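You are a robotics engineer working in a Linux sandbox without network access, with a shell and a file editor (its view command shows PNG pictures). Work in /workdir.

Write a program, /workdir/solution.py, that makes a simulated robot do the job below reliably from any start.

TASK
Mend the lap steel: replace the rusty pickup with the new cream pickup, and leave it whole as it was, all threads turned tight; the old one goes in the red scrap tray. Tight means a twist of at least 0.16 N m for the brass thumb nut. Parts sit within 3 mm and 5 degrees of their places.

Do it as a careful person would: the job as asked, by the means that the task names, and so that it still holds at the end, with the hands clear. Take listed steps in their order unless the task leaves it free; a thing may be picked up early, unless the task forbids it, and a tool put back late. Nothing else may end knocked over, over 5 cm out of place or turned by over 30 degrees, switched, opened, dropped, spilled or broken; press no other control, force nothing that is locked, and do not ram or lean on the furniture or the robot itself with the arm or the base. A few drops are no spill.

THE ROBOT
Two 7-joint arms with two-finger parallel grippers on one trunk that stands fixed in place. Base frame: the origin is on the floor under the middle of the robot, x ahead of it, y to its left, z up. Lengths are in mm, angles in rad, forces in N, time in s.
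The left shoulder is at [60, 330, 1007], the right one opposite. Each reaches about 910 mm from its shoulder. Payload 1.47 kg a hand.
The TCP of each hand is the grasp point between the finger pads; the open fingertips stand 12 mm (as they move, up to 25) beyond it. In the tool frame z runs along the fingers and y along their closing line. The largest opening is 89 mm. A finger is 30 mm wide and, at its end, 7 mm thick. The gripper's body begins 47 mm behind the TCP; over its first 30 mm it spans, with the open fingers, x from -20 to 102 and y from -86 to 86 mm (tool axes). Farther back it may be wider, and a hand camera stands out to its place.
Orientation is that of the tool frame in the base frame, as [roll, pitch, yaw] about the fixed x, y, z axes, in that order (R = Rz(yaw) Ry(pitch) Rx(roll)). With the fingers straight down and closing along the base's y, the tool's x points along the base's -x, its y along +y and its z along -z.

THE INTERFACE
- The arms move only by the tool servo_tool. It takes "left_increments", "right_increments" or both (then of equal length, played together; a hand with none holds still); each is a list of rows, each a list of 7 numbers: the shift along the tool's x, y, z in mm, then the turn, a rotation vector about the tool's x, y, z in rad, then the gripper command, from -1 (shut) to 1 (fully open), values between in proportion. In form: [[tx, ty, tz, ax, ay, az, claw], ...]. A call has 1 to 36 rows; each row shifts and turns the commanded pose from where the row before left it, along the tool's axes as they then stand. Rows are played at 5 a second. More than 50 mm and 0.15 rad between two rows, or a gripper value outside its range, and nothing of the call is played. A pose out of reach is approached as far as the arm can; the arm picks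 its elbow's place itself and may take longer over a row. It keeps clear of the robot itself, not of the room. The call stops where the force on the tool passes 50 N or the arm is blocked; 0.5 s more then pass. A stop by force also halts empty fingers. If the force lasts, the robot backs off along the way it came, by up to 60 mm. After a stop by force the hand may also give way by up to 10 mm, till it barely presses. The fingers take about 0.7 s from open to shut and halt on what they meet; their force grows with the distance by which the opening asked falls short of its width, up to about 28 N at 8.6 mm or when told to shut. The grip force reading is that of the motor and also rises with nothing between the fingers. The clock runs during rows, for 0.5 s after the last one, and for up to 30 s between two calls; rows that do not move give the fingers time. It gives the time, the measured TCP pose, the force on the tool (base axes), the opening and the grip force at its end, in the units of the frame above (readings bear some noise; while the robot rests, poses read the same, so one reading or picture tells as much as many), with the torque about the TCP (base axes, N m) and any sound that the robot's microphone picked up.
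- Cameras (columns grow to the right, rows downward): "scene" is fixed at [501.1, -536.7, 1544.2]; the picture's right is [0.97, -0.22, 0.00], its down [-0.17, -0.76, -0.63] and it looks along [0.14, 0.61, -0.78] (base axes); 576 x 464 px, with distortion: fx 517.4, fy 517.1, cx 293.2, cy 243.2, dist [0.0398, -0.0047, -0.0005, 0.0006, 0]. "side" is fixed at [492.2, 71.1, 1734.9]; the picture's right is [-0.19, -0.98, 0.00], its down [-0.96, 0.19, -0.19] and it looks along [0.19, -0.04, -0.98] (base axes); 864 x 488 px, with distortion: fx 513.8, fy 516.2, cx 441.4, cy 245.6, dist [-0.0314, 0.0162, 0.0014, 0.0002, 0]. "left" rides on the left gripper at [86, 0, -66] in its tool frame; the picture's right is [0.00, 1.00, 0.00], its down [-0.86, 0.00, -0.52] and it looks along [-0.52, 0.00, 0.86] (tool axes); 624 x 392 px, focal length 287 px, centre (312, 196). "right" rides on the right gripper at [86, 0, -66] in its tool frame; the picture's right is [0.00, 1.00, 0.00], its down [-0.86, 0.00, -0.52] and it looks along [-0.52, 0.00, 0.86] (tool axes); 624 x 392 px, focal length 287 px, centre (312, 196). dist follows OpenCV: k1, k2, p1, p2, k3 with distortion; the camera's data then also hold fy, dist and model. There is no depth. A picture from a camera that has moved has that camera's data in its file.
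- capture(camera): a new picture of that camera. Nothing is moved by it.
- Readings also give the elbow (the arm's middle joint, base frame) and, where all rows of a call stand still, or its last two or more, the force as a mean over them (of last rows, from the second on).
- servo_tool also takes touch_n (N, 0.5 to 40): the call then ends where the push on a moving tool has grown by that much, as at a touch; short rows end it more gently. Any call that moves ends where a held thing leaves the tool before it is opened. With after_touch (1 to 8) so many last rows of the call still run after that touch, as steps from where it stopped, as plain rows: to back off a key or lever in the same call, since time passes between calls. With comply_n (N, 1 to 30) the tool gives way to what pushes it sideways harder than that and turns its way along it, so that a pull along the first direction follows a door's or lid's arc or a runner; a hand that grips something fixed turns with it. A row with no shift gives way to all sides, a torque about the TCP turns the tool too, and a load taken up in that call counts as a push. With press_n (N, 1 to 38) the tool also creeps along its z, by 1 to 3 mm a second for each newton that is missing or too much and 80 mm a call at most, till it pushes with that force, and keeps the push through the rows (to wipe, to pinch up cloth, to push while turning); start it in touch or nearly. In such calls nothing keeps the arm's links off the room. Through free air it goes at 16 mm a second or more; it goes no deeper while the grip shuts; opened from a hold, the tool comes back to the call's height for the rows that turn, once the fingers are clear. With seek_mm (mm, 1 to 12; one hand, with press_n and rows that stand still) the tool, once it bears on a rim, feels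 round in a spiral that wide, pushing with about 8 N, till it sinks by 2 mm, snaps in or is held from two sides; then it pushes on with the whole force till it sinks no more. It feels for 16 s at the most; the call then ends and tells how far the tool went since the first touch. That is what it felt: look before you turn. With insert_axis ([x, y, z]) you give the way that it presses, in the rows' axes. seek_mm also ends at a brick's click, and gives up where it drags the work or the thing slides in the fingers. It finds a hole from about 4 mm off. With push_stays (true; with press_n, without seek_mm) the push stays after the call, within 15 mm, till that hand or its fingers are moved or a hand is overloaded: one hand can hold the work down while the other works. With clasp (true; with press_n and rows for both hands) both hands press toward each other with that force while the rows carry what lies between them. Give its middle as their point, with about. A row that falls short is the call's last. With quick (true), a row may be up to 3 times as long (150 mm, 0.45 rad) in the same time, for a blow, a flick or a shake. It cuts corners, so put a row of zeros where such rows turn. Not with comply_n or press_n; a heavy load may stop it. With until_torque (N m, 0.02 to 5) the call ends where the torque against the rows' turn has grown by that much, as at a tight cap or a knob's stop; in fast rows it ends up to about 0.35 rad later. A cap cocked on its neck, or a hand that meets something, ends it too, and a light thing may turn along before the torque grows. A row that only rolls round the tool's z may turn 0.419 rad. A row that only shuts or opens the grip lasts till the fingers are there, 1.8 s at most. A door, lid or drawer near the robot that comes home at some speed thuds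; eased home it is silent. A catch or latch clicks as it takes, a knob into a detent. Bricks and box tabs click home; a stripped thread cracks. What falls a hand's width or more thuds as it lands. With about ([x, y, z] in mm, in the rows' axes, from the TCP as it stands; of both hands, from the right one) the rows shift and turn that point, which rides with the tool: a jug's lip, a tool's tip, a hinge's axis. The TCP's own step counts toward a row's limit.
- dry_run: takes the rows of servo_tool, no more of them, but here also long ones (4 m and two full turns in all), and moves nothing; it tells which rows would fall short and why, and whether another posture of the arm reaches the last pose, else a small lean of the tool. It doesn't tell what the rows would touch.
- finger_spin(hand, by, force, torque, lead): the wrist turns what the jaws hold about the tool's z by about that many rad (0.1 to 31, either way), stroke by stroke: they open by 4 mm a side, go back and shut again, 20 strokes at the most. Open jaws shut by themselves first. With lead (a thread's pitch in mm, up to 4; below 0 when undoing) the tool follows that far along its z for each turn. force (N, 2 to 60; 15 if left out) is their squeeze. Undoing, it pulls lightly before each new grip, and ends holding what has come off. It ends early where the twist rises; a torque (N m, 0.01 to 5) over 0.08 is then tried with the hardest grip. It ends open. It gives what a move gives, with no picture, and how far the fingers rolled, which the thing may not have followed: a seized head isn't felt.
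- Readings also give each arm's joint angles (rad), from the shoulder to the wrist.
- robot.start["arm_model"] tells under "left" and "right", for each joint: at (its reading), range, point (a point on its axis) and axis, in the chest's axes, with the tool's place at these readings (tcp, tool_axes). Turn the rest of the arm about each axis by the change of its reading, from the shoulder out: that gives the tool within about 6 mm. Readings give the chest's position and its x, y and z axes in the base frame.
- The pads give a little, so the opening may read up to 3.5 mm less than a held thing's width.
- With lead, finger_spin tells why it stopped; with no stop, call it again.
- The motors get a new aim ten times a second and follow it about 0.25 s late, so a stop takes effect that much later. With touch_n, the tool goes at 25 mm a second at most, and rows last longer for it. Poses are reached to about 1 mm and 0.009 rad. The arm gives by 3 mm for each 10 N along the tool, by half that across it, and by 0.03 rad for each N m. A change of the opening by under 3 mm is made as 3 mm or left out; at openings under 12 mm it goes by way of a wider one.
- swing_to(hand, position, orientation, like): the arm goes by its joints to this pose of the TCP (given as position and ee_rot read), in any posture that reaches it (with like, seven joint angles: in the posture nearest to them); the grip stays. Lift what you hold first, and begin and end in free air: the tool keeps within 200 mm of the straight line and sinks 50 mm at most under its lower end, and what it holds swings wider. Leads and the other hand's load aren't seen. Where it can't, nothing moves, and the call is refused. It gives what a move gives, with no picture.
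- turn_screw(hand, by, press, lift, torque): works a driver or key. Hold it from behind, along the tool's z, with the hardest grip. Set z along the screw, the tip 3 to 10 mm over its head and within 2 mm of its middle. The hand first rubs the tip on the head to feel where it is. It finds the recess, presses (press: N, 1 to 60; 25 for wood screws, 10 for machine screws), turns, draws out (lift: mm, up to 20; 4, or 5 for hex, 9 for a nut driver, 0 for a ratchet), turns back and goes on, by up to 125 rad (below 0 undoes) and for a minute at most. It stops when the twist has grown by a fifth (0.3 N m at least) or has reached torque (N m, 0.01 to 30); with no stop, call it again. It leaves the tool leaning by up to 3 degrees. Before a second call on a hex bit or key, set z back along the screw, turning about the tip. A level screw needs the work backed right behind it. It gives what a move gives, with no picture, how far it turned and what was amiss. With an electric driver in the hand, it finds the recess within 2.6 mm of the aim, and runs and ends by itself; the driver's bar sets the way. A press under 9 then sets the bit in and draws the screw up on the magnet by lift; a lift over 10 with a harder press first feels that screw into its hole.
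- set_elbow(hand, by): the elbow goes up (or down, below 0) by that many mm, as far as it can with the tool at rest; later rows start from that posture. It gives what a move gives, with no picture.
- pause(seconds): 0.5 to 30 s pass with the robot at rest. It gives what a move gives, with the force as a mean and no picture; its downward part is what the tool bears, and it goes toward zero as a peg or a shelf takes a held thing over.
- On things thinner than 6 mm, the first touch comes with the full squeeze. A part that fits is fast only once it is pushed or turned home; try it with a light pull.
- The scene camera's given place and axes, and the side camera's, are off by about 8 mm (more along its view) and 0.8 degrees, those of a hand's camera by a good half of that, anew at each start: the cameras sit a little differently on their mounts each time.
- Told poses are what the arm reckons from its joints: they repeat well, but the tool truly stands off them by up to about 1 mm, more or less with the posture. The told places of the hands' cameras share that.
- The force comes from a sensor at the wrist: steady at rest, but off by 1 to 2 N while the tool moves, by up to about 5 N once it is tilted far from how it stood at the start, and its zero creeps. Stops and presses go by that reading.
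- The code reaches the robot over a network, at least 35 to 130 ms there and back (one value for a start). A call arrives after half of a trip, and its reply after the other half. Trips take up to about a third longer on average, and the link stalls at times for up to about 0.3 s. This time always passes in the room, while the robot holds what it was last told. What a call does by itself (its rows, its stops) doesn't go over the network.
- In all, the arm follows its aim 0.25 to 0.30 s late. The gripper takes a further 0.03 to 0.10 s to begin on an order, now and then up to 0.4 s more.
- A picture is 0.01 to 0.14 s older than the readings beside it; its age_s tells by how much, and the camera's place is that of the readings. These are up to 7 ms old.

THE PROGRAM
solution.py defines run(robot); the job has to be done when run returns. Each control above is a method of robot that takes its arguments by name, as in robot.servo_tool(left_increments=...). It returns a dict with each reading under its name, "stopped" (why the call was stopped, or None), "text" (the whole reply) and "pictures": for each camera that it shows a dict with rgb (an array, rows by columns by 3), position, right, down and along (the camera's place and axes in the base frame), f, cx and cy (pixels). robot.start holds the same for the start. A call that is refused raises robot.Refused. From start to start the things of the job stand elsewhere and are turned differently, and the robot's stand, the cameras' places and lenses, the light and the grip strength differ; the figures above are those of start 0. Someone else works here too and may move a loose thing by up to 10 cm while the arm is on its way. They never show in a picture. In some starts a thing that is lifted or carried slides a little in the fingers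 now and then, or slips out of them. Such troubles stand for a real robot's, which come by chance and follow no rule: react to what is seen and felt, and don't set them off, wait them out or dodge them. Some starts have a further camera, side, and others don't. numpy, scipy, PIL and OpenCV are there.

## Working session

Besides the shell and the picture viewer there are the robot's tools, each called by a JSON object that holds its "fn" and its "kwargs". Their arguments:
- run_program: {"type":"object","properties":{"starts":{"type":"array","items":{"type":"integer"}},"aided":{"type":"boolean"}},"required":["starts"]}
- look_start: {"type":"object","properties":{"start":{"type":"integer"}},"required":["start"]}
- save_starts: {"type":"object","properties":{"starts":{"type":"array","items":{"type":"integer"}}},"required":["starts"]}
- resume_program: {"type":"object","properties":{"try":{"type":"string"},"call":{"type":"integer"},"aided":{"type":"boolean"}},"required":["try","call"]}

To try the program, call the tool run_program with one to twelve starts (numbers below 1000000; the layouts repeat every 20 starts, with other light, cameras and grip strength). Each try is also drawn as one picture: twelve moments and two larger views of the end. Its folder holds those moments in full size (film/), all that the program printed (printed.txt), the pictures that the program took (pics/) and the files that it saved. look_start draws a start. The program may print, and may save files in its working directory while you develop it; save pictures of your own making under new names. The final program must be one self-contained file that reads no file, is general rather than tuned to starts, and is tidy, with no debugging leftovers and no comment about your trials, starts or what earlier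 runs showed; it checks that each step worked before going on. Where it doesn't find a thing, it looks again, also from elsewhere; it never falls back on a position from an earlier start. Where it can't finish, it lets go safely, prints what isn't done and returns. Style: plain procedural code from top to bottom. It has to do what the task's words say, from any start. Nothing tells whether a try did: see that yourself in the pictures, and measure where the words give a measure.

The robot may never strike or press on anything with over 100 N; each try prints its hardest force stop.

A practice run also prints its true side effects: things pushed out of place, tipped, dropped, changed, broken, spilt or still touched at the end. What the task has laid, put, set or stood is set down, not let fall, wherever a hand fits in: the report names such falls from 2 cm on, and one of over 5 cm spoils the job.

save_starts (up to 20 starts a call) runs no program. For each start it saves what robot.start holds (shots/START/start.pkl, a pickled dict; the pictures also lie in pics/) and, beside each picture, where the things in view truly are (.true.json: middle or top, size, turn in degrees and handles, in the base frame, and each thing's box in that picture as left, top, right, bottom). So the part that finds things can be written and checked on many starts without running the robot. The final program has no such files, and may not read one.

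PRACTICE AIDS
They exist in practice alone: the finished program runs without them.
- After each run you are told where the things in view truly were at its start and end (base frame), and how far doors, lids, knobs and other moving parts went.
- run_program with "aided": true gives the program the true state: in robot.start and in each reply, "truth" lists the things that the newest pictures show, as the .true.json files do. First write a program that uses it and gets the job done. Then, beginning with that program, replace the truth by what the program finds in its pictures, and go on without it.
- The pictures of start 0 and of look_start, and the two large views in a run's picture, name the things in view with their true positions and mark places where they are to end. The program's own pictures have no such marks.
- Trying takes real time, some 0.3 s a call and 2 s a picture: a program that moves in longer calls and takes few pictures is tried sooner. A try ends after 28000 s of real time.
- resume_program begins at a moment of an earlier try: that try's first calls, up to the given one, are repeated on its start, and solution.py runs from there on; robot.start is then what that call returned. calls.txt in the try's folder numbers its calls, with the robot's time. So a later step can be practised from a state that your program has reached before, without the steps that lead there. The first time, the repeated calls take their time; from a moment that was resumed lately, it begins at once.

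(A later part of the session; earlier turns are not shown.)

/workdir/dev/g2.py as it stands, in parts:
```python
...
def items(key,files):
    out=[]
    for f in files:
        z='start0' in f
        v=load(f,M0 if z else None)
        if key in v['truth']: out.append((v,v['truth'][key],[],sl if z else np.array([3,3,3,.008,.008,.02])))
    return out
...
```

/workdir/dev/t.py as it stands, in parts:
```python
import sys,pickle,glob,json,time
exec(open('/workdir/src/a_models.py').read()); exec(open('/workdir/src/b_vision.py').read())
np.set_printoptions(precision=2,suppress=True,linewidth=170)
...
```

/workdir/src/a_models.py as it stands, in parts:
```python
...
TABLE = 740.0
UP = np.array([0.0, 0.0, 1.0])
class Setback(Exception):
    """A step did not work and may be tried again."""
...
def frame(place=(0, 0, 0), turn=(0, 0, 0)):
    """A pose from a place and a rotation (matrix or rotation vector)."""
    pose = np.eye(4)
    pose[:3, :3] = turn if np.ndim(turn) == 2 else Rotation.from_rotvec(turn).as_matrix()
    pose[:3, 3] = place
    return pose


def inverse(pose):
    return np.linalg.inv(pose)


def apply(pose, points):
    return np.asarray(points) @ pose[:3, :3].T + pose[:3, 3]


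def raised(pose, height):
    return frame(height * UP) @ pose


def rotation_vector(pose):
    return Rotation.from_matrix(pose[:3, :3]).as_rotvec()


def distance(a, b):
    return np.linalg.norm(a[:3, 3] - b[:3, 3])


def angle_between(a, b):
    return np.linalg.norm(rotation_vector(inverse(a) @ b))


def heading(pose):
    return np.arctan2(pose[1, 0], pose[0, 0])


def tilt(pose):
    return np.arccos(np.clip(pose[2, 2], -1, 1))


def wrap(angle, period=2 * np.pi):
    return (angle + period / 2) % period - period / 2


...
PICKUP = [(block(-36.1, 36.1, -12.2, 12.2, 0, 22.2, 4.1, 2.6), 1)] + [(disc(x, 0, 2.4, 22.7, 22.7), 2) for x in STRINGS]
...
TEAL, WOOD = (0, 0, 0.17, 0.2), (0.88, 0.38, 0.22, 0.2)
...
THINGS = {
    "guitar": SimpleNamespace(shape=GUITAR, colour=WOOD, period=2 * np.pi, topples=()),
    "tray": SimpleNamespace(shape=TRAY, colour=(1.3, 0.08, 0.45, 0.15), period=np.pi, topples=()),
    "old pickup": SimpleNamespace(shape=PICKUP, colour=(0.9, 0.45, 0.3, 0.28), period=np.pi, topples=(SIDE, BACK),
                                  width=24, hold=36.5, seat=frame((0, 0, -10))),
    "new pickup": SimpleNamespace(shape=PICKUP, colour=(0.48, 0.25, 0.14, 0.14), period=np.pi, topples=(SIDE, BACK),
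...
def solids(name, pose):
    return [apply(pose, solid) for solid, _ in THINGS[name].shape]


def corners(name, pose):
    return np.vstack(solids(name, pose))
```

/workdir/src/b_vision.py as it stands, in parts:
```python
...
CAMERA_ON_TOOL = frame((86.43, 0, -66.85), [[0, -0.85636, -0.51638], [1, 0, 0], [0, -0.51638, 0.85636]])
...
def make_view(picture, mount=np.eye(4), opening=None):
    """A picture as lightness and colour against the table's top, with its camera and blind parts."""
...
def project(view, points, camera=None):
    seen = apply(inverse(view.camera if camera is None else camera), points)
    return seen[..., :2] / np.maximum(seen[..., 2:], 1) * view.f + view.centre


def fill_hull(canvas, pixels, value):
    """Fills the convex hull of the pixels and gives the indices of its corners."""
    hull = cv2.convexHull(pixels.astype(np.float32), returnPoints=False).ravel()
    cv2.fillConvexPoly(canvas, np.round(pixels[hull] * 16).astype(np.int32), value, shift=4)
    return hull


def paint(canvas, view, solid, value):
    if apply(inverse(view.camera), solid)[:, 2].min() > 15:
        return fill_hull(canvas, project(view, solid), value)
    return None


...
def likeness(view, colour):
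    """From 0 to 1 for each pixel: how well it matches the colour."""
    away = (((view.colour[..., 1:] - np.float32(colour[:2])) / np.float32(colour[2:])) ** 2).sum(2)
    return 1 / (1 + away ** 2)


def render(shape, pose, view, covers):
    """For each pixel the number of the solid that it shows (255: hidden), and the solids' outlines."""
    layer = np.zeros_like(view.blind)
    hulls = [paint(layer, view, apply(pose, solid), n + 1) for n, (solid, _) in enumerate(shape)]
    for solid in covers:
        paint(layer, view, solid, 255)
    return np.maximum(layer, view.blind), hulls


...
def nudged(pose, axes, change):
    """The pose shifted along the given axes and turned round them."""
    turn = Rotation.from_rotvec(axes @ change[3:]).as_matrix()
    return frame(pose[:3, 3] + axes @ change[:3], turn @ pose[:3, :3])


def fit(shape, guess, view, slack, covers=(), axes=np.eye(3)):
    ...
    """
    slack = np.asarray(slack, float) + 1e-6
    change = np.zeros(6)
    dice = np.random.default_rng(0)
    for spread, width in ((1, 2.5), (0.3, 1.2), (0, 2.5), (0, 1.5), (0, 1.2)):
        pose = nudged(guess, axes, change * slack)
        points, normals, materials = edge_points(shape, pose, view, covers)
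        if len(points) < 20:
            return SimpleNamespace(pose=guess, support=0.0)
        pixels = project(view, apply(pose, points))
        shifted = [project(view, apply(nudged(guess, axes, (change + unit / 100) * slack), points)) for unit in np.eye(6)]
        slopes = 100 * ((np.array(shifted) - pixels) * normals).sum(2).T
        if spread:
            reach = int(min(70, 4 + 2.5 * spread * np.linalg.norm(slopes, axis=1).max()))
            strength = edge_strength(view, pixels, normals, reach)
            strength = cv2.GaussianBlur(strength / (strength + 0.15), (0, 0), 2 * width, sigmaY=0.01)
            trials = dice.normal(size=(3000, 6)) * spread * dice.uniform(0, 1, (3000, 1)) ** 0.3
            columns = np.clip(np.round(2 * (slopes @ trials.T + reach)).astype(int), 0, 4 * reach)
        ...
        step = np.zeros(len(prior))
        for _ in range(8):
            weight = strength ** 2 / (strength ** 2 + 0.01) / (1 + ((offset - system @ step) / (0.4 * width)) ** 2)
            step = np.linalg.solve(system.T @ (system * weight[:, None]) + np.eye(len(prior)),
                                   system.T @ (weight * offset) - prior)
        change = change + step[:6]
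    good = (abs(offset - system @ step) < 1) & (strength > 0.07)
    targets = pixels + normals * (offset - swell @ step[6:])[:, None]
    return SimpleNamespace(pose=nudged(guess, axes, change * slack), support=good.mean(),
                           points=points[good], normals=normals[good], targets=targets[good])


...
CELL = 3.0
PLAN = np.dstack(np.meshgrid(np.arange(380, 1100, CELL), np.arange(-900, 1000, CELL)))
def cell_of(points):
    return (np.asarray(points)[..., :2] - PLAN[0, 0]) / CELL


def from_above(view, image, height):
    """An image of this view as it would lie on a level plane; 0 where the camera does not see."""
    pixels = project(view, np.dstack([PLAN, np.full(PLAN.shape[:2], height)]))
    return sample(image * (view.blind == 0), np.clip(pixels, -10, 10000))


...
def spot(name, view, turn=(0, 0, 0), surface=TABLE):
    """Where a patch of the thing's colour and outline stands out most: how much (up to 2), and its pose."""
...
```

```bash
cd /workdir && python3 - <<'EOF'
s=open('src/b_vision.py').read()
s=s.replace('''    hulls = [paint(layer, view, apply(pose, solid), n + 1) for n, (solid, _) in enumerate(shape)]
''','''    eye = apply(inverse(pose), view.camera[:3, 3])
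    hulls = []
    for n, (solid, _) in enumerate(shape):
        turned_away = np.ptp(solid[:, 2]) == 0 and eye[2] - solid[0, 2] < 0.3 * np.linalg.norm(eye - solid[0])
        hulls.append(None if turned_away else paint(layer, view, apply(pose, solid), n + 1))
''')
s=s.replace('''            return SimpleNamespace(pose=guess, support=0.0)
''','''            return SimpleNamespace(pose=guess, support=0.0, merit=0.0)
''')
s=s.replace('''support=good.mean(),
                           points=points[good], normals=normals[good], targets=targets[good])''','''support=good.mean(),
                           merit=good.sum() - 0.5 * (~good).sum(), marks=good[materials == 2],
                           points=points[good], normals=normals[good], targets=targets[good])''')
open('src/b_vision.py','w').write(s)
EOF
cat > src/c_arms.py <<'EOF'


# ---------------------------------------------------------------- the arms

HANDS = ("left", "right")
HANG = frame(turn=np.diag([1.0, -1.0, -1.0]))  # fingers down, camera on the +x side
TRAVEL_HEIGHT = TABLE + 135
OPEN = 89


def begin(robot):
    """All that the program keeps track of."""
    job = SimpleNamespace(robot=robot, reading=robot.start, arms={}, places={}, seated=set(), lost=set(),
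                          bare=np.zeros(PLAN.shape[:2], bool), worker=None)
    for hand in HANDS:
        shoulder = np.add(robot.start["chest position"], robot.start["arm_model"][hand]["point"][0])
        job.arms[hand] = SimpleNamespace(shoulder=shoulder, aim=tool_pose(job, hand), opening=OPEN,
                                         mount=np.eye(4), held=None, grip=None)
    return job


def tool_pose(job, hand):
    return frame(job.reading[hand + "_position"], Rotation.from_euler("xyz", job.reading[hand + "_ee_rot"]).as_matrix())


def outward(job, hand, place):
    """The direction from the shoulder to a place."""
    x, y = place[:2] - job.arms[hand].shoulder[:2]
    return np.arctan2(y, x)


def nearest_hands(job, place):
    return sorted(HANDS, key=lambda hand: np.linalg.norm(place - job.arms[hand].shoulder))


def within_reach(job, hand, pose):
    """The wrist lies 247 mm behind the TCP and 76 mm aside; the arm must not be quite stretched."""
    wrist = apply(pose, (0, 0, -247)) - job.arms[hand].shoulder
    along = wrist @ pose[:3, 2]
    return np.hypot(along, np.linalg.norm(wrist - along * pose[:3, 2]) - 76) < 634


def rows_between(job, hand, start, goal, step):
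    """Rows for a straight move that rolls the wrist the way its last joint has room."""
    turn = start[:3, :3].T @ goal[:3, :3]
    roll = np.arctan2(turn[1, 0] - turn[0, 1], turn[0, 0] + turn[1, 1])
    if abs(roll) > 0.3:
        joint = job.reading[hand + "_joint angles"][6] * (-1 if hand == "left" else 1)
        roll = wrap(joint + roll) - joint
    lean = rotation_vector(frame(turn=turn) @ frame(turn=-roll * UP))
    shift = goal[:3, 3] - start[:3, 3]
    count = int(max(np.linalg.norm(shift) / step, (abs(roll) + np.linalg.norm(lean)) / 0.14)) + 1
    poses = [frame(share * shift) @ start @ frame(turn=share * lean) @ frame(turn=share * roll * UP)
             for share in np.linspace(0, 1, count + 1)]
    steps = [inverse(a) @ b for a, b in zip(poses, poses[1:])]
    return [[*change[:3, 3].tolist(), *rotation_vector(change).tolist()] for change in steps]


def is_holding(job, hand, name):
    return job.reading[hand + "_gripper_force"] > 8 and abs(job.reading[hand + "_opening"] - THINGS[name].width) < 5


def move(job, hand, goal=None, opening=None, step=40, still=0, **options):
    """Moves the tool straight to a pose. With a touch or a press asked for, tells whether it ended so."""
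    arm = job.arms[hand]
    start = arm.aim
    goal = start if goal is None else goal
    arm.opening = arm.opening if opening is None else opening
    claw = float(2 * arm.opening / OPEN - 1)
    rows = [row + [claw] for row in rows_between(job, hand, start, goal, step) + [[0] * 6] * still]
    for first in range(0, len(rows), 36):
        job.reading = job.robot.servo_tool(**{hand + "_increments": rows[first:first + 36]}, **options)
        if job.reading["stopped"]:
            break
    stopped, reached = job.reading["stopped"], tool_pose(job, hand)
    aim, way = goal, goal[:3, 3] - start[:3, 3]
    if stopped and way.any():
        aim = frame(way * ((reached - goal)[:3, 3] @ way) / (way @ way)) @ goal
    # The robot keeps its commanded pose between calls, and a reading is only a coarse sample of it.
    close = distance(aim, reached) < 2.5 and angle_between(aim, reached) < 0.025 and "press_n" not in options
    error = np.append((reached - aim)[:3, 3], rotation_vector(reached @ inverse(aim)))
    arm.aim = nudged(aim, np.eye(3), 0.3 * error) if close else reached
    if arm.held:
        name = arm.held
        job.places[name] = reached @ inverse(arm.grip)
        if not is_holding(job, hand, name):
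            arm.held = None
            job.lost.add(name)
            raise Setback(f"the {name} slipped from the fingers")
    if not options and (stopped or distance(goal, reached) > 8 or angle_between(goal, reached) > 0.08):
        raise Setback(f"the {hand} arm did not get there ({stopped or 'it fell short'})")
    return bool(stopped)


def set_jaws(job, hand, opening):
    move(job, hand, opening=opening, still=4)


def spin(job, hand, **options):
    """Lets the robot turn the nut stroke by stroke; gives its reason for stopping early."""
    job.reading = job.robot.finger_spin(hand=hand, force=25, **options)
    arm = job.arms[hand]
    arm.aim = tool_pose(job, hand)
    arm.opening = 0 if is_holding(job, hand, "nut") else job.reading[hand + "_opening"]
    return job.reading["stopped"]


def go_over(job, hand, goal, height, opening=None):
    """Up to the height, across and down; straight there if the goal is right above or below."""
    start = job.arms[hand].aim
    if np.linalg.norm((goal - start)[:2, 3]) > 12 or angle_between(start, goal) > 0.2:
        if start[2, 3] < height - 3:
            move(job, hand, raised(start, height - start[2, 3]), step=20)
        if goal[2, 3] < height - 3:
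            move(job, hand, raised(goal, height - goal[2, 3]), opening, step=30)
    move(job, hand, goal, opening, step=30)


def go_home(job, hand):
    """Takes an empty hand out of the way, to its own side."""
    home = frame(job.arms[hand].shoulder * (1, 1.3, 1) + (350, 0, 0)) @ HANG
    if distance(job.arms[hand].aim, home) > 20:
        go_over(job, hand, home, TRAVEL_HEIGHT + 60, OPEN)


def travel(job, hand, goal, opening=OPEN):
    """Takes an empty hand to a pose, over all that is on the table."""
    go_home(job, HANDS[hand == "left"])
    go_over(job, hand, goal, TRAVEL_HEIGHT, opening)


def height_map(job, without=None):
    heights = np.full(PLAN.shape[:2], TABLE, np.float32)
    known = [solid for name, pose in job.places.items() if name != without for solid in solids(name, pose)]
    for solid in sorted(known, key=lambda solid: solid[:, 2].max()):
        fill_hull(heights, cell_of(solid), float(solid[:, 2].max()))
    return heights


def carry(job, hand, pose):
    """Carries the held thing to a pose, no higher than clears what lies on the way."""
    arm = job.arms[hand]
    points = corners(arm.held, job.places[arm.held])
    way = np.zeros(PLAN.shape[:2], np.uint8)
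    ends = [tuple(cell_of(end[:3, 3]).astype(int).tolist()) for end in (job.places[arm.held], pose)]
    cv2.line(way, *ends, 1, int((np.linalg.norm(np.ptp(points, axis=0)) + 50) / CELL))
    clear = max(height_map(job, arm.held)[way > 0].max(), TABLE + 25) + 9
    go_over(job, hand, pose @ arm.grip, clear + arm.aim[2, 3] - points[:, 2].min())


def outlook(job, hand, place, reach, aside=0.0, lean=0.0):
    """A tool pose whose camera sees a place from so far; aside turns it from facing the shoulder."""
    away = outward(job, hand, place)
    seen_at = apply(CAMERA_ON_TOOL, (0, -0.09 * reach, reach))
    for lean in np.arange(lean, 1.0, 0.06):
        leaning = frame(place, lean * np.array([np.sin(away), -np.cos(away), 0]))
        pose = leaning @ frame(turn=(away + aside) * UP) @ HANG @ frame(-seen_at)
        if within_reach(job, hand, pose):
            break
    return pose
EOF
cat > src/d_seeing.py <<'EOF'


# ---------------------------------------------------------------- finding things

NEAR = (3, 3, 0.8, 0.002, 0.002, 0.03)
ROUGH = (12, 12, 1.5, 0.003, 0.003, 0.1)
ASKEW = (6, 6, 6, 0.15, 0.15, 0.1)


def look(job, camera):
    picture = job.robot.capture(camera=camera)["pictures"][camera]
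    if camera in HANDS:
        return make_view(picture, job.arms[camera].mount, job.reading[camera + "_opening"])
    return make_view(picture)


def look_at(job, hand, place, reach, aside=0.0, lean=0.0):
    travel(job, hand, outlook(job, hand, place, reach, aside, lean))
    return look(job, hand)


def look_wide(job, hand, place):
    return look_at(job, hand, place, 400, lean=0.45)


def note_bare_table(job, view):
    """Brings the map of bare table up to date wherever no known thing is in the way."""
    known = view.blind.copy()
    for name, pose in job.places.items():
        for solid in solids(name, pose):
            paint(known, view, solid, 255)
    seen = from_above(view, np.float32(cv2.dilate(known, np.ones((11, 11))) == 0), TABLE) > 0.99
    seen &= np.linalg.norm(PLAN - view.camera[:2, 3], axis=2) < 1.6 * (view.camera[2, 3] - TABLE)
    teal = cv2.medianBlur(from_above(view, likeness(view, TEAL), TABLE), 3) > 0.3
    job.bare[seen] = teal[seen]


def covers_of(job, name):
    """The solids of the things that may hide this one."""
    top = corners(name, job.places[name])[:, 2].max() if name in job.places and name != "guitar" else 0
    return [solid for other, pose in job.places.items() if other not in (name, "guitar", *job.lost)
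            and corners(other, pose)[:, 2].max() > top for solid in solids(other, pose)]


def off_seat(job, name, pose):
    """How far a part is from its place on the guitar: sideways, up and in angle."""
    off = inverse(job.places["guitar"] @ THINGS[name].seat) @ pose
    twist = wrap(heading(off), THINGS[name].period) if THINGS[name].period else 0
    return np.linalg.norm(off[:2, 3]), off[2, 3], np.hypot(tilt(off), twist)


def match(job, name, view, guess, slack, axes=np.eye(3)):
    """Fits a thing near a guess; gives the fit if both its edges and its colour are there."""
    shape, covers = THINGS[name].shape, covers_of(job, name)
    if shape is PICKUP and "guitar" in job.places:
        aside, above, _ = off_seat(job, name, guess)
        if aside < 6 and above < 10:
            shape = [(np.maximum(solid, (-np.inf, -np.inf, 10 - above)), material) for solid, material in shape]
    found = fit(shape, guess, view, slack, covers, axes)
    if found.support > 0.6 and colour_share(name, shape, found.pose, view, covers) > 0.3:
        return found
    return None


def spots(job, name, view):
    """The likely poses of a thing in a view, however it lies, on the table or the guitar."""
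    thing = THINGS[name]
    surfaces = (TABLE, TABLE + 42) if thing.topples and "guitar" in job.places else (TABLE,)
    found = [spot(name, view, turn, surface) for turn in ((0, 0, 0), *thing.topples) for surface in surfaces]
    return sorted((item for item in found if item[0] > 0.4), key=lambda item: -item[0])


def see(job, name, view):
    """Finds a thing in a view, first where it should be, and notes its pose."""
    found = None
    if name not in job.lost:
        found = match(job, name, view, job.places[name], NEAR)
    if found is None or found.support < 0.75:
        rivals = [match(job, name, view, pose, ROUGH) for _, pose in spots(job, name, view)]
        found = max(filter(None, [found, *rivals]), key=lambda rival: rival.merit, default=None)
    if found is None:
        job.lost.add(name)
        raise Setback(f"the {name} is not where it was")
    job.places[name] = found.pose
    job.lost.discard(name)
    if name == "guitar":
        for part in job.seated:
            job.places[part] = found.pose @ THINGS[part].seat
    return found


def see_in_hand(job, hand, view):
    """Measures how the held thing sits between the fingers."""
    arm = job.arms[hand]
    guess, axes = view.tool @ inverse(arm.grip), view.tool[:3, :3]
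    loose = 1 if hand == job.worker else 4
    as_taken = match(job, arm.held, view, guess, (loose, loose, 0.6 * loose, 0.01, 0.012, 0.01), axes)
    slid = match(job, arm.held, view, guess, (6, loose, 6, 0.015, 0.2, 0.015), axes)
    found = as_taken if as_taken and (not slid or as_taken.support > slid.support - 0.08) else slid
    if found is None:
        raise Setback(f"the {arm.held} does not sit well in the fingers")
    job.places[arm.held] = found.pose
    arm.grip = inverse(found.pose) @ view.tool


def lookouts(job, name):
    """One view after another: over the thing's last place, from the fixed cameras, then along the table."""
    if name in job.places:
        place = np.append(job.places[name][:2, 3], TABLE)
        yield look_wide(job, nearest_hands(job, place)[0], place)
    for hand in HANDS:
        go_home(job, hand)
    for camera in job.robot.start["pictures"]:
        if camera not in HANDS:
            yield look(job, camera)
    for y in (100, 400, -200, -500):
        place = np.array([680, y, TABLE])
        yield look_wide(job, nearest_hands(job, place)[0], place)


def search(job, name):
    """Looks for a thing that is not where it was, and makes sure of it from close by."""
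    if name in job.places and name not in job.lost:
        return
    job.lost.add(name)
    for view in lookouts(job, name):
        for _, pose in spots(job, name, view)[:1]:
            hand = nearest_hands(job, pose[:3, 3])[0]
            try:
                see(job, name, look_at(job, hand, pose[:3, 3], 210 if THINGS[name].topples else 340, lean=0.2))
                return
            except Setback:
                pass
    raise Setback(f"the {name} is nowhere to be seen")


def calibrate(job, hand, views, fits):
    """Works out how the hand's camera sits on its mount from fits of the guitar in several views."""
    guess = frame(np.append(fits[-1].pose[:2, 3], TABLE + 42), heading(fits[-1].pose) * UP)
    spread = np.array([5, 5, 5, 0.01, 0.01, 0.01, 30, 30, 0.5, 0.001, 0.001, 0.2])

    def poses(values):
        values = values * spread
        return frame(values[:3], values[3:6]), nudged(guess, np.eye(3), values[6:])

    def misses(values):
        mount, guitar = poses(values)
        each = [((project(view, apply(guitar, found.points), view.told @ mount) - found.targets) * found.normals).sum(1)
                for view, found in zip(views, fits)]
        return np.concatenate([*(miss * 3 / np.sqrt(len(miss)) for miss in each), values])

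    result = least_squares(misses, np.zeros(12))
    if result.cost > 15 * len(views):
        raise Setback("the views of the guitar do not agree")
    job.arms[hand].mount, job.places["guitar"] = poses(result.x)


def survey(job):
    """Finds the guitar, the tray and the new pickup, and calibrates the camera of the hand that will work."""
    start = job.robot.start
    views = {camera: make_view(picture, opening=start.get(camera + "_opening")) for camera, picture in start["pictures"].items()}
    for name in ("guitar", "tray", "new pickup"):
        score, pose = max((spot(name, view) for view in views.values()), key=lambda item: item[0])
        if name not in job.places and score > 0.5:
            job.places[name] = pose
    search(job, "guitar")
    hand = job.worker = nearest_hands(job, job.places["guitar"][:3, 3])[0]
    job.seated = {"old pickup", "hand rest", "nut"}
    wide = look_wide(job, hand, job.places["guitar"][:3, 3])
    see(job, "guitar", wide)
    close, fits = [], []
    for aside, lean in ((1.3, 0), (0, 0.4), (-1.3, 0)):
        close.append(look_at(job, hand, apply(job.places["guitar"], (0, 10, 0)), 215, aside, lean))
        fits.append(match(job, "guitar", close[-1], job.places["guitar"], (6, 6, 4, 0.01, 0.01, 0.02)))
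        if fits[-1] is None:
            raise Setback("the guitar is not where it was")
    calibrate(job, hand, close, fits)
    for part in job.seated:
        job.places[part] = job.places["guitar"] @ THINGS[part].seat
    for view in (views["left"], views["right"], wide):
        note_bare_table(job, view)
EOF
cat > src/e_job.py <<'EOF'


# ---------------------------------------------------------------- taking and placing

HOVER = 40
MIDDLE = np.array([570, 0, TABLE])  # both hands reach here
TIGHT = 0.24  # N m, half as much again as the job asks for


def facing(job, hand, name, pose):
    """The same pose of a symmetric thing, with its x as nearly as may be away from the shoulder."""
    away = wrap(outward(job, hand, pose[:3, 3]) - heading(pose))
    period = THINGS[name].period
    return pose @ frame(turn=(away - wrap(away, period) if period else away) * UP)


def choose_grip(job, hand, name, poses, most_lean=0.2):
    """The tool's pose on a part, leaning as little as lets the hand take it to all these poses."""
    for lean in np.arange(0, most_lean + 0.01, 0.05):
        grip = frame((THINGS[name].hold + 14 * np.sin(lean)) * UP) @ HANG @ frame(turn=(0, lean, 0))
        if all(within_reach(job, hand, raised(facing(job, hand, name, pose), HOVER) @ grip) for pose in poses):
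            return grip
    return None


def room_for(job, name):
    """For each cell of the table, how much room to spare the thing and the fingers would have there."""
    bare = np.uint8(job.bare & (height_map(job, name) == TABLE))
    room = cv2.distanceTransform(bare, cv2.DIST_L2, 5) * CELL
    length, width, _ = np.ptp(corners(name, np.eye(4)), axis=0)
    return cv2.erode(room, np.ones((1, int((length - width) / CELL) | 1))) - width / 2


def free_spot(job, name, wish, hands):
    """A pose on the bare table, near the wished place and in reach of these hands."""
    room = room_for(job, name)
    cost = np.linalg.norm(PLAN - wish[:2], axis=2) - 3 * np.minimum(room, 55)
    for place in PLAN[room > 34][np.argsort(cost[room > 34])]:
        pose = frame((*place, TABLE))
        if all(choose_grip(job, hand, name, [pose], 0) is not None for hand in hands):
            return pose
    raise Setback(f"there is no room to put the {name} down")


def approach(job, hand, name, grip):
    """Hovers over a part till a picture shows it right below, then lowers the open fingers round it."""
    for _ in range(4):
        before = facing(job, hand, name, job.places[name])
        travel(job, hand, raised(before @ grip, HOVER), THINGS[name].width + 17)
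        view = look(job, hand)
        if name in job.seated:
            see(job, "guitar", view)
        else:
            see(job, name, view)
        pose = facing(job, hand, name, job.places[name])
        if distance(before, pose) > 40 or tilt(pose) > 0.5:
            raise Setback(f"the {name} has been moved")
        if distance(before, pose) < 10 and abs(wrap(heading(pose) - heading(before), np.pi)) < 0.2:
            if angle_between(before, pose) > 1:
                pose = pose @ frame(turn=np.pi * UP)
            move(job, hand, raised(pose @ grip, HOVER - 10))
            if move(job, hand, pose @ grip, step=5, touch_n=5):
                raise Setback(f"the fingers met something on the way to the {name}")
            return
    raise Setback(f"the {name} does not stay put")


def take(job, hand, name, grip):
    approach(job, hand, name, grip)
    set_jaws(job, hand, 0)
    if not is_holding(job, hand, name):
        job.lost.add(name)
        raise Setback(f"the fingers missed the {name}")
    lift(job, hand, name, grip)


def lift(job, hand, name, grip):
    arm = job.arms[hand]
    arm.held, arm.grip = name, grip
    job.seated.discard(name)
    if move(job, hand, raised(arm.aim, 14), step=3, touch_n=12):
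        raise Setback(f"the {name} is stuck")


def fetch(job, name, goal, hands, most_lean=0.2):
    """Takes a part in one of these hands, which must also reach the goal; passes it across if need be."""
    search(job, name)
    grips = [(hand, choose_grip(job, hand, name, [job.places[name], goal], most_lean)) for hand in hands]
    for hand, grip in grips:
        if grip is not None:
            take(job, hand, name, grip)
            return hand
    between = free_spot(job, name, MIDDLE, HANDS)
    for hand in nearest_hands(job, job.places[name][:3, 3]):
        grip = choose_grip(job, hand, name, [job.places[name], between], 0.5)
        if grip is not None and distance(job.places[name], between) > 30:
            take(job, hand, name, grip)
            put_on_table(job, hand, MIDDLE, HANDS)
            return fetch(job, name, goal, hands, most_lean)
    raise Setback(f"the {name} cannot be brought where it belongs")


def hover_over(job, hand, pose):
    """Carries the held thing over a pose and looks; gives the picture."""
    carry(job, hand, raised(facing(job, hand, job.arms[hand].held, pose), HOVER - 8))
    view = look(job, hand)
    see_in_hand(job, hand, view)
    return view


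def lower(job, hand, pose):
    """Lowers the held thing to a pose till it touches; gives how far above the pose it stopped."""
    arm = job.arms[hand]
    now = job.places[arm.held]
    pose = min((pose, pose @ frame(turn=np.pi * UP)), key=lambda goal: angle_between(goal, now))
    move(job, hand, raised(pose, 24) @ arm.grip)
    if not move(job, hand, raised(pose, 13) @ arm.grip, step=4, touch_n=4):
        move(job, hand, raised(pose, -6) @ arm.grip, step=1.5, touch_n=4)
    return (job.places[arm.held] - pose)[2, 3]


def release(job, hand):
    """Opens the fingers, draws them up and gives a picture of what they left."""
    arm = job.arms[hand]
    name, arm.held = arm.held, None
    set_jaws(job, hand, THINGS[name].width + 15)
    move(job, hand, raised(arm.aim, HOVER), step=10)
    return look(job, hand)


def put_on_table(job, hand, wish, hands):
    name = job.arms[hand].held
    for _ in range(4):
        pose = facing(job, hand, name, free_spot(job, name, wish, hands))
        note_bare_table(job, hover_over(job, hand, pose))
        column, row = np.round(cell_of(pose[:3, 3])).astype(int)
        if room_for(job, name)[row, column] > 25:
            if lower(job, hand, pose) < 6:
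                see(job, name, release(job, hand))
                return
            job.bare &= np.linalg.norm(PLAN - pose[:2, 3], axis=2) > 30
    raise Setback(f"no clear place was found for the {name}")


def put_into(job, hand, base, seat):
    """Lowers the held thing to its seat in the tray or on the guitar; gives how far above it stopped."""
    name = job.arms[hand].held
    for _ in range(3):
        before = job.places[base] @ seat
        see(job, base, hover_over(job, hand, before))
        pose = job.places[base] @ seat
        if distance(before, pose) < 10:
            return lower(job, hand, facing(job, hand, name, pose))
    raise Setback(f"the {base} does not stay put")


def feel_in(job, hand):
    """Lets the held part feel round for its hole and presses it home."""
    down = job.arms[hand].aim[:3, :3].T @ -UP
    move(job, hand, still=3, press_n=10, seek_mm=4, insert_axis=down.tolist())


# ---------------------------------------------------------------- the nut

def centre_on_nut(job, hand):
    """Sets the open fingers squarely round the nut, as high as it now stands on its stud; gives that height."""
    arm = job.arms[hand]
    view = look(job, hand)
    height = np.clip(off_seat(job, "nut", job.places["nut"])[1], 0, 8)
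    see(job, "guitar", view)
    seat = job.places["guitar"] @ THINGS["nut"].seat
    found = match(job, "nut", view, raised(seat, height), (0.4, 0.4, 3, 0.01, 0.01, 0))
    if found is None:
        job.seated.discard("nut")
        job.lost.add("nut")
        raise Setback("the nut is not on its stud")
    job.places["nut"] = found.pose
    height = (found.pose - seat)[2, 3]
    move(job, hand, frame(seat[:3, 3] + (height + THINGS["nut"].hold) * UP, heading(arm.aim) * UP) @ HANG, step=3)
    return height


def unscrew(job, hand):
    grip = frame(THINGS["nut"].hold * UP) @ HANG
    approach(job, hand, "nut", grip)
    for _ in range(7):
        spin(job, hand, by=-31, lead=-1)
        if is_holding(job, hand, "nut"):
            lift(job, hand, "nut", grip)
            return
        job.places["nut"] = job.arms[hand].aim @ inverse(grip)
        centre_on_nut(job, hand)
    raise Setback("the nut does not come off")


def holds_twist(job, hand):
    """Turns the gripped nut on by a few degrees at most, till the wrist feels that it is tight."""
    set_jaws(job, hand, 0)
    idle, twist = job.reading[hand + "_moment"][2], 0
    for _ in range(10):
        move(job, hand, job.arms[hand].aim @ frame(turn=0.015 * UP), still=3)
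        twist = abs(job.reading[hand + "_moment"][2] - idle)
        if twist > 0.2:
            break
    set_jaws(job, hand, THINGS["nut"].width + 15)
    return twist > 0.2


def screw_tight(job, hand):
    for turn in (3, 31, 31, 31, 31, 31):
        stopped = spin(job, hand, by=turn, lead=1, torque=TIGHT)
        job.places["nut"] = raised(job.arms[hand].aim, -THINGS["nut"].hold) @ HANG
        height = centre_on_nut(job, hand)
        if stopped and height < 1.8 and holds_twist(job, hand):
            return
    raise Setback("the nut does not come tight")


# ---------------------------------------------------------------- the steps

def take_off(job, name, parking):
    """Takes the nut or the hand rest off the guitar and puts it on the table, near a place beside the guitar."""
    search(job, "guitar")
    search(job, name)
    if corners(name, job.places[name])[:, 2].min() < TABLE + 15:
        return
    wish = apply(job.places["guitar"], parking)
    if name == "nut" and off_seat(job, name, job.places[name])[0] < 4:
        hand = job.worker
        unscrew(job, hand)
    else:
        hand = fetch(job, name, free_spot(job, name, wish, [job.worker]), [job.worker])
    put_on_table(job, hand, wish, [hand])


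def in_tray(job, name):
    points = apply(inverse(job.places["tray"]), corners(name, job.places[name]))
    return (abs(points[:, :2]) < (69, 49)).all() and points[:, 2].min() < 10


def scrap(job, name):
    for thing in ("guitar", "tray", name):
        search(job, thing)
    floor = frame(4 * UP)
    if not in_tray(job, name):
        hand = fetch(job, name, job.places["tray"] @ floor, nearest_hands(job, job.places["tray"][:3, 3]))
        if put_into(job, hand, "tray", floor) > 7:
            raise Setback(f"the {name} does not reach the tray's floor")
        view = release(job, hand)
        see(job, "tray", view)
        see(job, name, view)
    if not in_tray(job, name):
        raise Setback(f"the {name} is not in the tray")


def check_seated(job, name, view):
    see(job, "guitar", view)
    found = match(job, name, view, job.places["guitar"] @ THINGS[name].seat, (0.7, 0.7, 2, 0.01, 0.04, 0.01))
    if found is None:
        job.lost.add(name)
        raise Setback(f"the {name} is not in its place")
    job.places[name] = found.pose
    aside, above, angle = off_seat(job, name, found.pose)
    if np.hypot(aside, above) > 2.2 or angle > 0.05:
        raise Setback(f"the {name} does not sit right")
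    job.seated.add(name)


def put_on(job, name):
    """Fits a pickup or the hand rest to the guitar."""
    search(job, "guitar")
    seat = THINGS[name].seat
    hand = fetch(job, name, job.places["guitar"] @ seat, [job.worker])
    for _ in range(3):
        gap = put_into(job, hand, "guitar", seat)
        if gap > 2.5:
            feel_in(job, hand)
            gap = off_seat(job, name, job.places[name])[1]
        if gap < 2.5:
            check_seated(job, name, release(job, hand))
            return
    raise Setback(f"the {name} does not go home")


def put_nut_on(job):
    hand, name = job.worker, "nut"
    search(job, "guitar")
    search(job, name)
    on_stud = raised(THINGS[name].seat, 6)
    aside, _, angle = off_seat(job, name, job.places[name])
    if aside < 2 and angle < 0.1:
        approach(job, hand, name, frame(THINGS[name].hold * UP) @ HANG)
    else:
        fetch(job, name, job.places["guitar"] @ on_stud, [hand], most_lean=0)
        if abs(put_into(job, hand, "guitar", on_stud)) > 2.5:
            raise Setback("the nut does not find its stud")
        job.arms[hand].held = None
    screw_tight(job, hand)
    move(job, hand, raised(job.arms[hand].aim, HOVER), step=10)
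    view = look_at(job, hand, apply(job.places["guitar"], (-15, 0, 0)), 200)
    check_seated(job, "nut", view)
    check_seated(job, "hand rest", view)


def let_go(job):
    """Sets down whatever a hand still holds and lifts the hands from the work."""
    for hand, arm in job.arms.items():
        try:
            if arm.held:
                put_on_table(job, hand, job.places[arm.held][:3, 3], [hand])
        except Setback as trouble:
            print(f"While setting down: {trouble}.")
        try:
            if arm.held:
                move(job, hand, raised(arm.aim, TABLE + 25 - arm.aim[2, 3]), step=3, touch_n=4)
                job.lost.add(arm.held)
                arm.held = None
            if arm.opening < 45:
                set_jaws(job, hand, 52)
            if arm.aim[2, 3] < TRAVEL_HEIGHT - 20:
                move(job, hand, raised(arm.aim, TRAVEL_HEIGHT - 10 - arm.aim[2, 3]), step=10)
        except Setback as trouble:
            print(f"While letting go: {trouble}.")


def attempt(job, what, step, *arguments):
    for _ in range(7):
        try:
            step(job, *arguments)
            return True
        except (Setback, job.robot.Refused) as trouble:
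            print(f"Could not yet {what}: {trouble}.")
            let_go(job)
    return False


STEPS = (
    ("find the guitar", survey),
    ("take the nut off", take_off, "nut", (-120, 150, 0)),
    ("take the hand rest off", take_off, "hand rest", (-20, 195, 0)),
    ("put the old pickup in the tray", scrap, "old pickup"),
    ("fit the new pickup", put_on, "new pickup"),
    ("put the hand rest back", put_on, "hand rest"),
    ("screw the nut tight", put_nut_on),
)


def run(robot):
    job = begin(robot)
    for number, step in enumerate(STEPS):
        if not attempt(job, *step):
            print("Not done: " + "; ".join(left[0] for left in STEPS[number:]) + ".")
            break
    else:
        print("The lap steel is mended.")
    for hand in HANDS:
        attempt(job, "clear the hands", go_home, hand)
EOF
cat > dev/log.py <<'EOF'


# ======== DEV LOGGING ========
import pickle as _pk, sys as _sys
np.set_printoptions(precision=1, suppress=True, linewidth=200)
_D={'n':0,'truth':{},'job':None}
_NAMES={'new cream pickup':'new pickup','rusty pickup':'old pickup','chrome hand rest':'hand rest','brass thumb nut':'nut','red scrap tray':'tray'}
def _d(T): return np.r_[T[:3,3],np.degrees(Rotation.from_matrix(T[:3,:3]).as_euler('xyz'))]
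def _t(): return '%5.0f'%_D['job'].reading['t']
_begin=begin
def begin(robot):
    job=_D['job']=_begin(robot); return job
def look(job,camera):
    r=job.robot.capture(camera=camera); pic=r['pictures'][camera]; _D['n']+=1
    _D['truth']={_NAMES[t['name']]:t for t in r.get('truth',[]) if t['name'] in _NAMES}
    _pk.dump({'pic':pic,'truth':r.get('truth'),'r':{k:v for k,v in job.reading.items() if k not in('pictures','text','arm_model','truth')},'hand':camera,
      'places':dict(job.places),'arms':{h:dict(vars(a)) for h,a in job.arms.items()},'seated':set(job.seated),'lost':set(job.lost),'worker':job.worker,'bare':np.packbits(job.bare),'by':_sys._getframe(1).f_code.co_name},open('p%03d.pkl'%_D['n'],'wb'))
    print(_t(),'LOOK',_D['n'],camera,_sys._getframe(1).f_code.co_name)
    return make_view(pic,job.arms[camera].mount,job.reading[camera+'_opening']) if camera in HANDS else make_view(pic)
_fit=fit
def fit(*a,**k):
    _D['fit']=_fit(*a,**k); return _D['fit']
_cs=colour_share
def colour_share(*a):
    _D['cs']=_cs(*a); return _D['cs']
_match=match
def match(job,name,view,guess,slack,axes=np.eye(3)):
    _D['cs']=-1; f=_match(job,name,view,guess,slack,axes); g=_D['fit']; t=_D['truth'].get(name)
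    m=getattr(g,'marks',[])
    print('      ','fit' if f else 'NO ',name,_d(g.pose),'moved %.1f sup %.2f merit %d marks %.2f col %.2f'%(distance(guess,g.pose),g.support,g.merit,np.mean(m) if len(m) else -1,_D['cs']),'| true %s %s %s'%(t['centre'][:2]+t['foot_top_z'][:1],t['yaw'],t['tilt']) if t else '')
    return f
_move=move
def move(job,hand,goal=None,opening=None,step=40,still=0,**o):
    try: return _move(job,hand,goal,opening,step,still,**o)
    finally:
        r=job.reading; who=_sys._getframe(1).f_code.co_name
        if r['stopped'] or who in('holds_twist','set_jaws','feel_in'):
            print(_t(),who,hand,np.array(r[hand+'_position']),'F',np.array(r[hand+'_ft_force']),'Mz',r[hand+'_moment'][2],'op',r[hand+'_opening'],r[hand+'_gripper_force'],'j7 %.1f'%r[hand+'_joint angles'][6],(r['stopped'] or '')[:60 if 'touch_n' in o and 'as was asked' in (r['stopped'] or '') else 300],{k:v for k,v in r.items() if 'sound' in k or 'heard' in k} or '')
_spin=spin
def spin(job,hand,**o):
    s=_spin(job,hand,**o); r=job.reading; print(_t(),'SPIN',o,_d(job.arms[hand].aim),r.get('fingers rolled'),'op',r[hand+'_opening'],s); return s
_lower=lower
def lower(job,hand,pose):
    g=_lower(job,hand,pose); print(_t(),'LOWER',job.arms[hand].held,'gap %.1f'%g,'aside',(job.places[job.arms[hand].held]-pose)[:2,3]); return g
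_cal=calibrate
def calibrate(job,hand,views,fits):
    _cal(job,hand,views,fits); m=job.arms[hand].mount; print(_t(),'MOUNT',m[:3,3],rotation_vector(m)*1000,'guitar',_d(job.places['guitar']))
_att=attempt
def attempt(job,what,*a):
    print(_t(),'STEP',what); return _att(job,what,*a)
EOF
cat > dev/build.sh <<'EOF'
#!/bin/bash
cd /workdir; cat src/a_models.py src/b_vision.py src/c_arms.py src/d_seeing.py src/e_job.py "$@" > solution.py && python3 -m py_compile solution.py && wc -l solution.py
EOF
chmod +x dev/build.sh; cat > dev/x1.py <<'EOF'
STEPS=STEPS[:1]
EOF
dev/build.sh dev/log.py dev/x1.py
```

```text
1121 solution.py
```

{"fn": "run_program", "kwargs": {"starts": [0,4,12,44], "aided": true}}

```text
start 0: the program ran to its end; ended at 34 s after 11 calls; force stops 0; side effects: none; picture: runs/013_start0/film.png
truly, at the start (base frame, mm): new cream pickup middle [594.0, -16.0, 751.0], turned 176.0 degrees; chrome hand rest middle [735.0, 200.0, 794.0], turned -90.0 degrees; brass thumb nut middle [671.0, 200.0, 803.0], turned -90.0 degrees; rusty pickup middle [735.0, 200.0, 783.0], turned -90.0 degrees; scrap top [595.0, -200.0, 744.0], turned -90.0 degrees; red scrap tray middle [595.0, -200.0, 755.0], turned -90.0 degrees; lap steel guitar middle [735.0, -82.0, 768.0], turned -90.0 degrees
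truly, at the end (base frame, mm): new cream pickup middle [594.0, -16.0, 751.0], turned 176.0 degrees; chrome hand rest middle [735.0, 200.0, 794.0], turned -90.0 degrees; brass thumb nut middle [671.0, 200.0, 803.0], turned -90.0 degrees; rusty pickup middle [735.0, 200.0, 783.0], turned -90.0 degrees; scrap top [595.0, -200.0, 744.0], turned -90.0 degrees; red scrap tray middle [595.0, -200.0, 755.0], turned -90.0 degrees
    0 STEP find the guitar
   19 LOOK 1 left look_at
       fit guitar [736.2 202.1 782.1  -0.1  -0.    0.2] moved 2.7 sup 0.95 merit 558 marks 0.91 col 0.44 
   23 LOOK 2 left look_at
       fit guitar [731.4 200.8 781.3   0.1   0.1   0.2] moved 5.0 sup 0.98 merit 533 marks 0.96 col 0.67 
   26 LOOK 3 left look_at
       fit guitar [735.1 202.6 782.   -0.2  -0.1   0.2] moved 1.2 sup 0.96 merit 637 marks 0.92 col 0.68 
   30 LOOK 4 left look_at
       fit guitar [737.9 200.7 782.   -0.5   0.    0.2] moved 2.2 sup 0.96 merit 406 marks 0.83 col 0.74 
   30 MOUNT [ 3.8 -0.6 -0.5] [-2.6 -2.3  0.9] guitar [734.6 199.7 782.1  -0.    0.    0.1]
The lap steel is mended.
   30 STEP clear the hands
   34 STEP clear the hands

start 4: the program ran to its end; ended at 34 s after 11 calls; force stops 0; side effects: none; picture: runs/013_start4/film.png
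truly, at the start (base frame, mm): new cream pickup middle [585.0, 177.0, 751.0], turned -111.0 degrees; chrome hand rest middle [735.0, 300.0, 794.0], turned -90.0 degrees; brass thumb nut middle [671.0, 300.0, 803.0], turned -90.0 degrees; rusty pickup middle [735.0, 300.0, 783.0], turned -90.0 degrees; scrap top [595.0, -100.0, 744.0], turned -90.0 degrees; red scrap tray middle [595.0, -100.0, 755.0], turned -90.0 degrees; lap steel guitar middle [735.0, 18.0, 768.0], turned -90.0 degrees
truly, at the end (base frame, mm): new cream pickup middle [585.0, 177.0, 751.0], turned -111.0 degrees; chrome hand rest middle [735.0, 300.0, 794.0], turned -90.0 degrees; brass thumb nut middle [671.0, 300.0, 803.0], turned -90.0 degrees; rusty pickup middle [735.0, 300.0, 783.0], turned -90.0 degrees; scrap top [595.0, -100.0, 744.0], turned -90.0 degrees
    0 STEP find the guitar
   20 LOOK 1 left look_at
       fit guitar [735.4 295.9 780.2  -0.1  -0.   -0.1] moved 8.4 sup 0.96 merit 550 marks 0.92 col 0.48 
   23 LOOK 2 left look_at
       fit guitar [734.5 294.9 774.1  -0.1  -0.3   0. ] moved 6.3 sup 0.99 merit 608 marks 1.00 col 0.73 
   26 LOOK 3 left look_at
       fit guitar [733.7 298.4 772.7  -0.5  -0.2  -0.1] moved 8.1 sup 0.98 merit 650 marks 0.99 col 0.75 
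   30 LOOK 4 left look_at
       fit guitar [732.7 304.  773.3  -0.5   0.4   0. ] moved 11.0 sup 1.00 merit 442 marks 1.00 col 0.78 
   30 MOUNT [ 0.4 -0.2 -9.4] [-2.4 -6.2 -2.2] guitar [734.7 299.5 781.9  -0.    0.   -0.1]
The lap steel is mended.
   30 STEP clear the hands
   34 STEP clear the hands

start 12: the program ran to its end; ended at 35 s after 11 calls; force stops 0; side effects: none; picture: runs/013_start12/film.png
truly, at the start (base frame, mm): new cream pickup middle [586.0, -32.0, 751.0], turned -11.0 degrees; chrome hand rest middle [735.0, 200.0, 794.0], turned -90.0 degrees; brass thumb nut middle [671.0, 200.0, 803.0], turned -90.0 degrees; rusty pickup middle [735.0, 200.0, 783.0], turned -90.0 degrees; scrap top [595.0, -200.0, 744.0], turned -90.0 degrees; red scrap tray middle [595.0, -200.0, 755.0], turned -90.0 degrees; lap steel guitar middle [735.0, -82.0, 768.0], turned -90.0 degrees
truly, at the end (base frame, mm): new cream pickup middle [586.0, -32.0, 751.0], turned -11.0 degrees; chrome hand rest middle [735.0, 200.0, 794.0], turned -90.0 degrees; brass thumb nut middle [671.0, 200.0, 803.0], turned -90.0 degrees; rusty pickup middle [735.0, 200.0, 783.0], turned -90.0 degrees; scrap top [595.0, -200.0, 744.0], turned -90.0 degrees; red scrap tray middle [595.0, -200.0, 755.0], turned -90.0 degrees
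    0 STEP find the guitar
   20 LOOK 1 left look_at
       fit guitar [730.8 194.  781.9  -0.1  -0.    0. ] moved 4.7 sup 0.97 merit 574 marks 0.98 col 0.46 
   24 LOOK 2 left look_at
       fit guitar [738.6 194.7 783.7  -0.3   0.1   0.1] moved 8.0 sup 0.99 merit 530 marks 1.00 col 0.70 
   27 LOOK 3 left look_at
       fit guitar [730.5 194.4 781.8  -0.2   0.1   0.1] moved 0.5 sup 0.99 merit 671 marks 0.99 col 0.74 
   30 LOOK 4 left look_at
       fit guitar [728.1 201.7 782.6  -0.2   0.2   0. ] moved 8.2 sup 0.99 merit 442 marks 1.00 col 0.71 
   30 MOUNT [-5.6 -2.2 -0.4] [ 1.8 -1.7 -0.9] guitar [734.2 199.5 782.   -0.    0.    0.1]
The lap steel is mended.
   30 STEP clear the hands
   35 STEP clear the hands

start 44: the program ran to its end; ended at 35 s after 11 calls; force stops 0; side effects: none; picture: runs/013_start44/film.png
truly, at the start (base frame, mm): new cream pickup middle [585.0, 177.0, 751.0], turned -111.0 degrees; chrome hand rest middle [735.0, 300.0, 794.0], turned -90.0 degrees; brass thumb nut middle [671.0, 300.0, 803.0], turned -90.0 degrees; rusty pickup middle [735.0, 300.0, 783.0], turned -90.0 degrees; scrap top [595.0, -100.0, 744.0], turned -90.0 degrees; red scrap tray middle [595.0, -100.0, 755.0], turned -90.0 degrees; lap steel guitar middle [735.0, 18.0, 768.0], turned -90.0 degrees
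truly, at the end (base frame, mm): new cream pickup middle [585.0, 177.0, 751.0], turned -111.0 degrees; chrome hand rest middle [735.0, 300.0, 794.0], turned -90.0 degrees; brass thumb nut middle [671.0, 300.0, 803.0], turned -90.0 degrees; rusty pickup middle [735.0, 300.0, 783.0], turned -90.0 degrees; scrap top [595.0, -100.0, 744.0], turned -90.0 degrees
    0 STEP find the guitar
   20 LOOK 1 left look_at
       fit guitar [734.9 300.8 782.1  -0.1   0.   -0.3] moved 1.5 sup 0.94 merit 549 marks 0.93 col 0.48 
   23 LOOK 2 left look_at
       fit guitar [731.7 300.6 781.   -0.6   0.3  -0.4] moved 3.4 sup 0.97 merit 600 marks 0.99 col 0.77 
   27 LOOK 3 left look_at
       fit guitar [735.9 301.6 781.2  -0.1   0.4  -0.3] moved 1.6 sup 0.95 merit 624 marks 0.90 col 0.76 
   30 LOOK 4 left look_at
       fit guitar [736.4 297.3 780.6  -0.2   0.1  -0.5] moved 4.1 sup 0.96 merit 408 marks 0.83 col 0.68 
   30 MOUNT [ 1.7  2.7 -0.2] [ 2.3  4.  -3.3] guitar [733.6 298.4 782.1  -0.    0.   -0.1]
The lap steel is mended.
   30 STEP clear the hands
   35 STEP clear the hands
```

```bash
cd /workdir && cat > dev/x1.py <<'EOF'
def probe(job):
    survey(job)
    P=job.places['tray'][:3,3]
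    for a,l,r in ((0,.45,400),(1.3,0,200),(0,.4,200),(-1.3,0,200),(-1.5,0,160),(0,0,160)): look_at(job,'right',P,r,a,l)
    r=job.robot.dry_run(right_increments=[[0,0,-50,0,0,0,1],[400,0,0,0,0,0,1]]); print({k:v for k,v in r.items() if k!='pictures'})
STEPS=(('probe',probe),)
EOF
dev/build.sh dev/log.py dev/x1.py
```

```text
1126 solution.py
```

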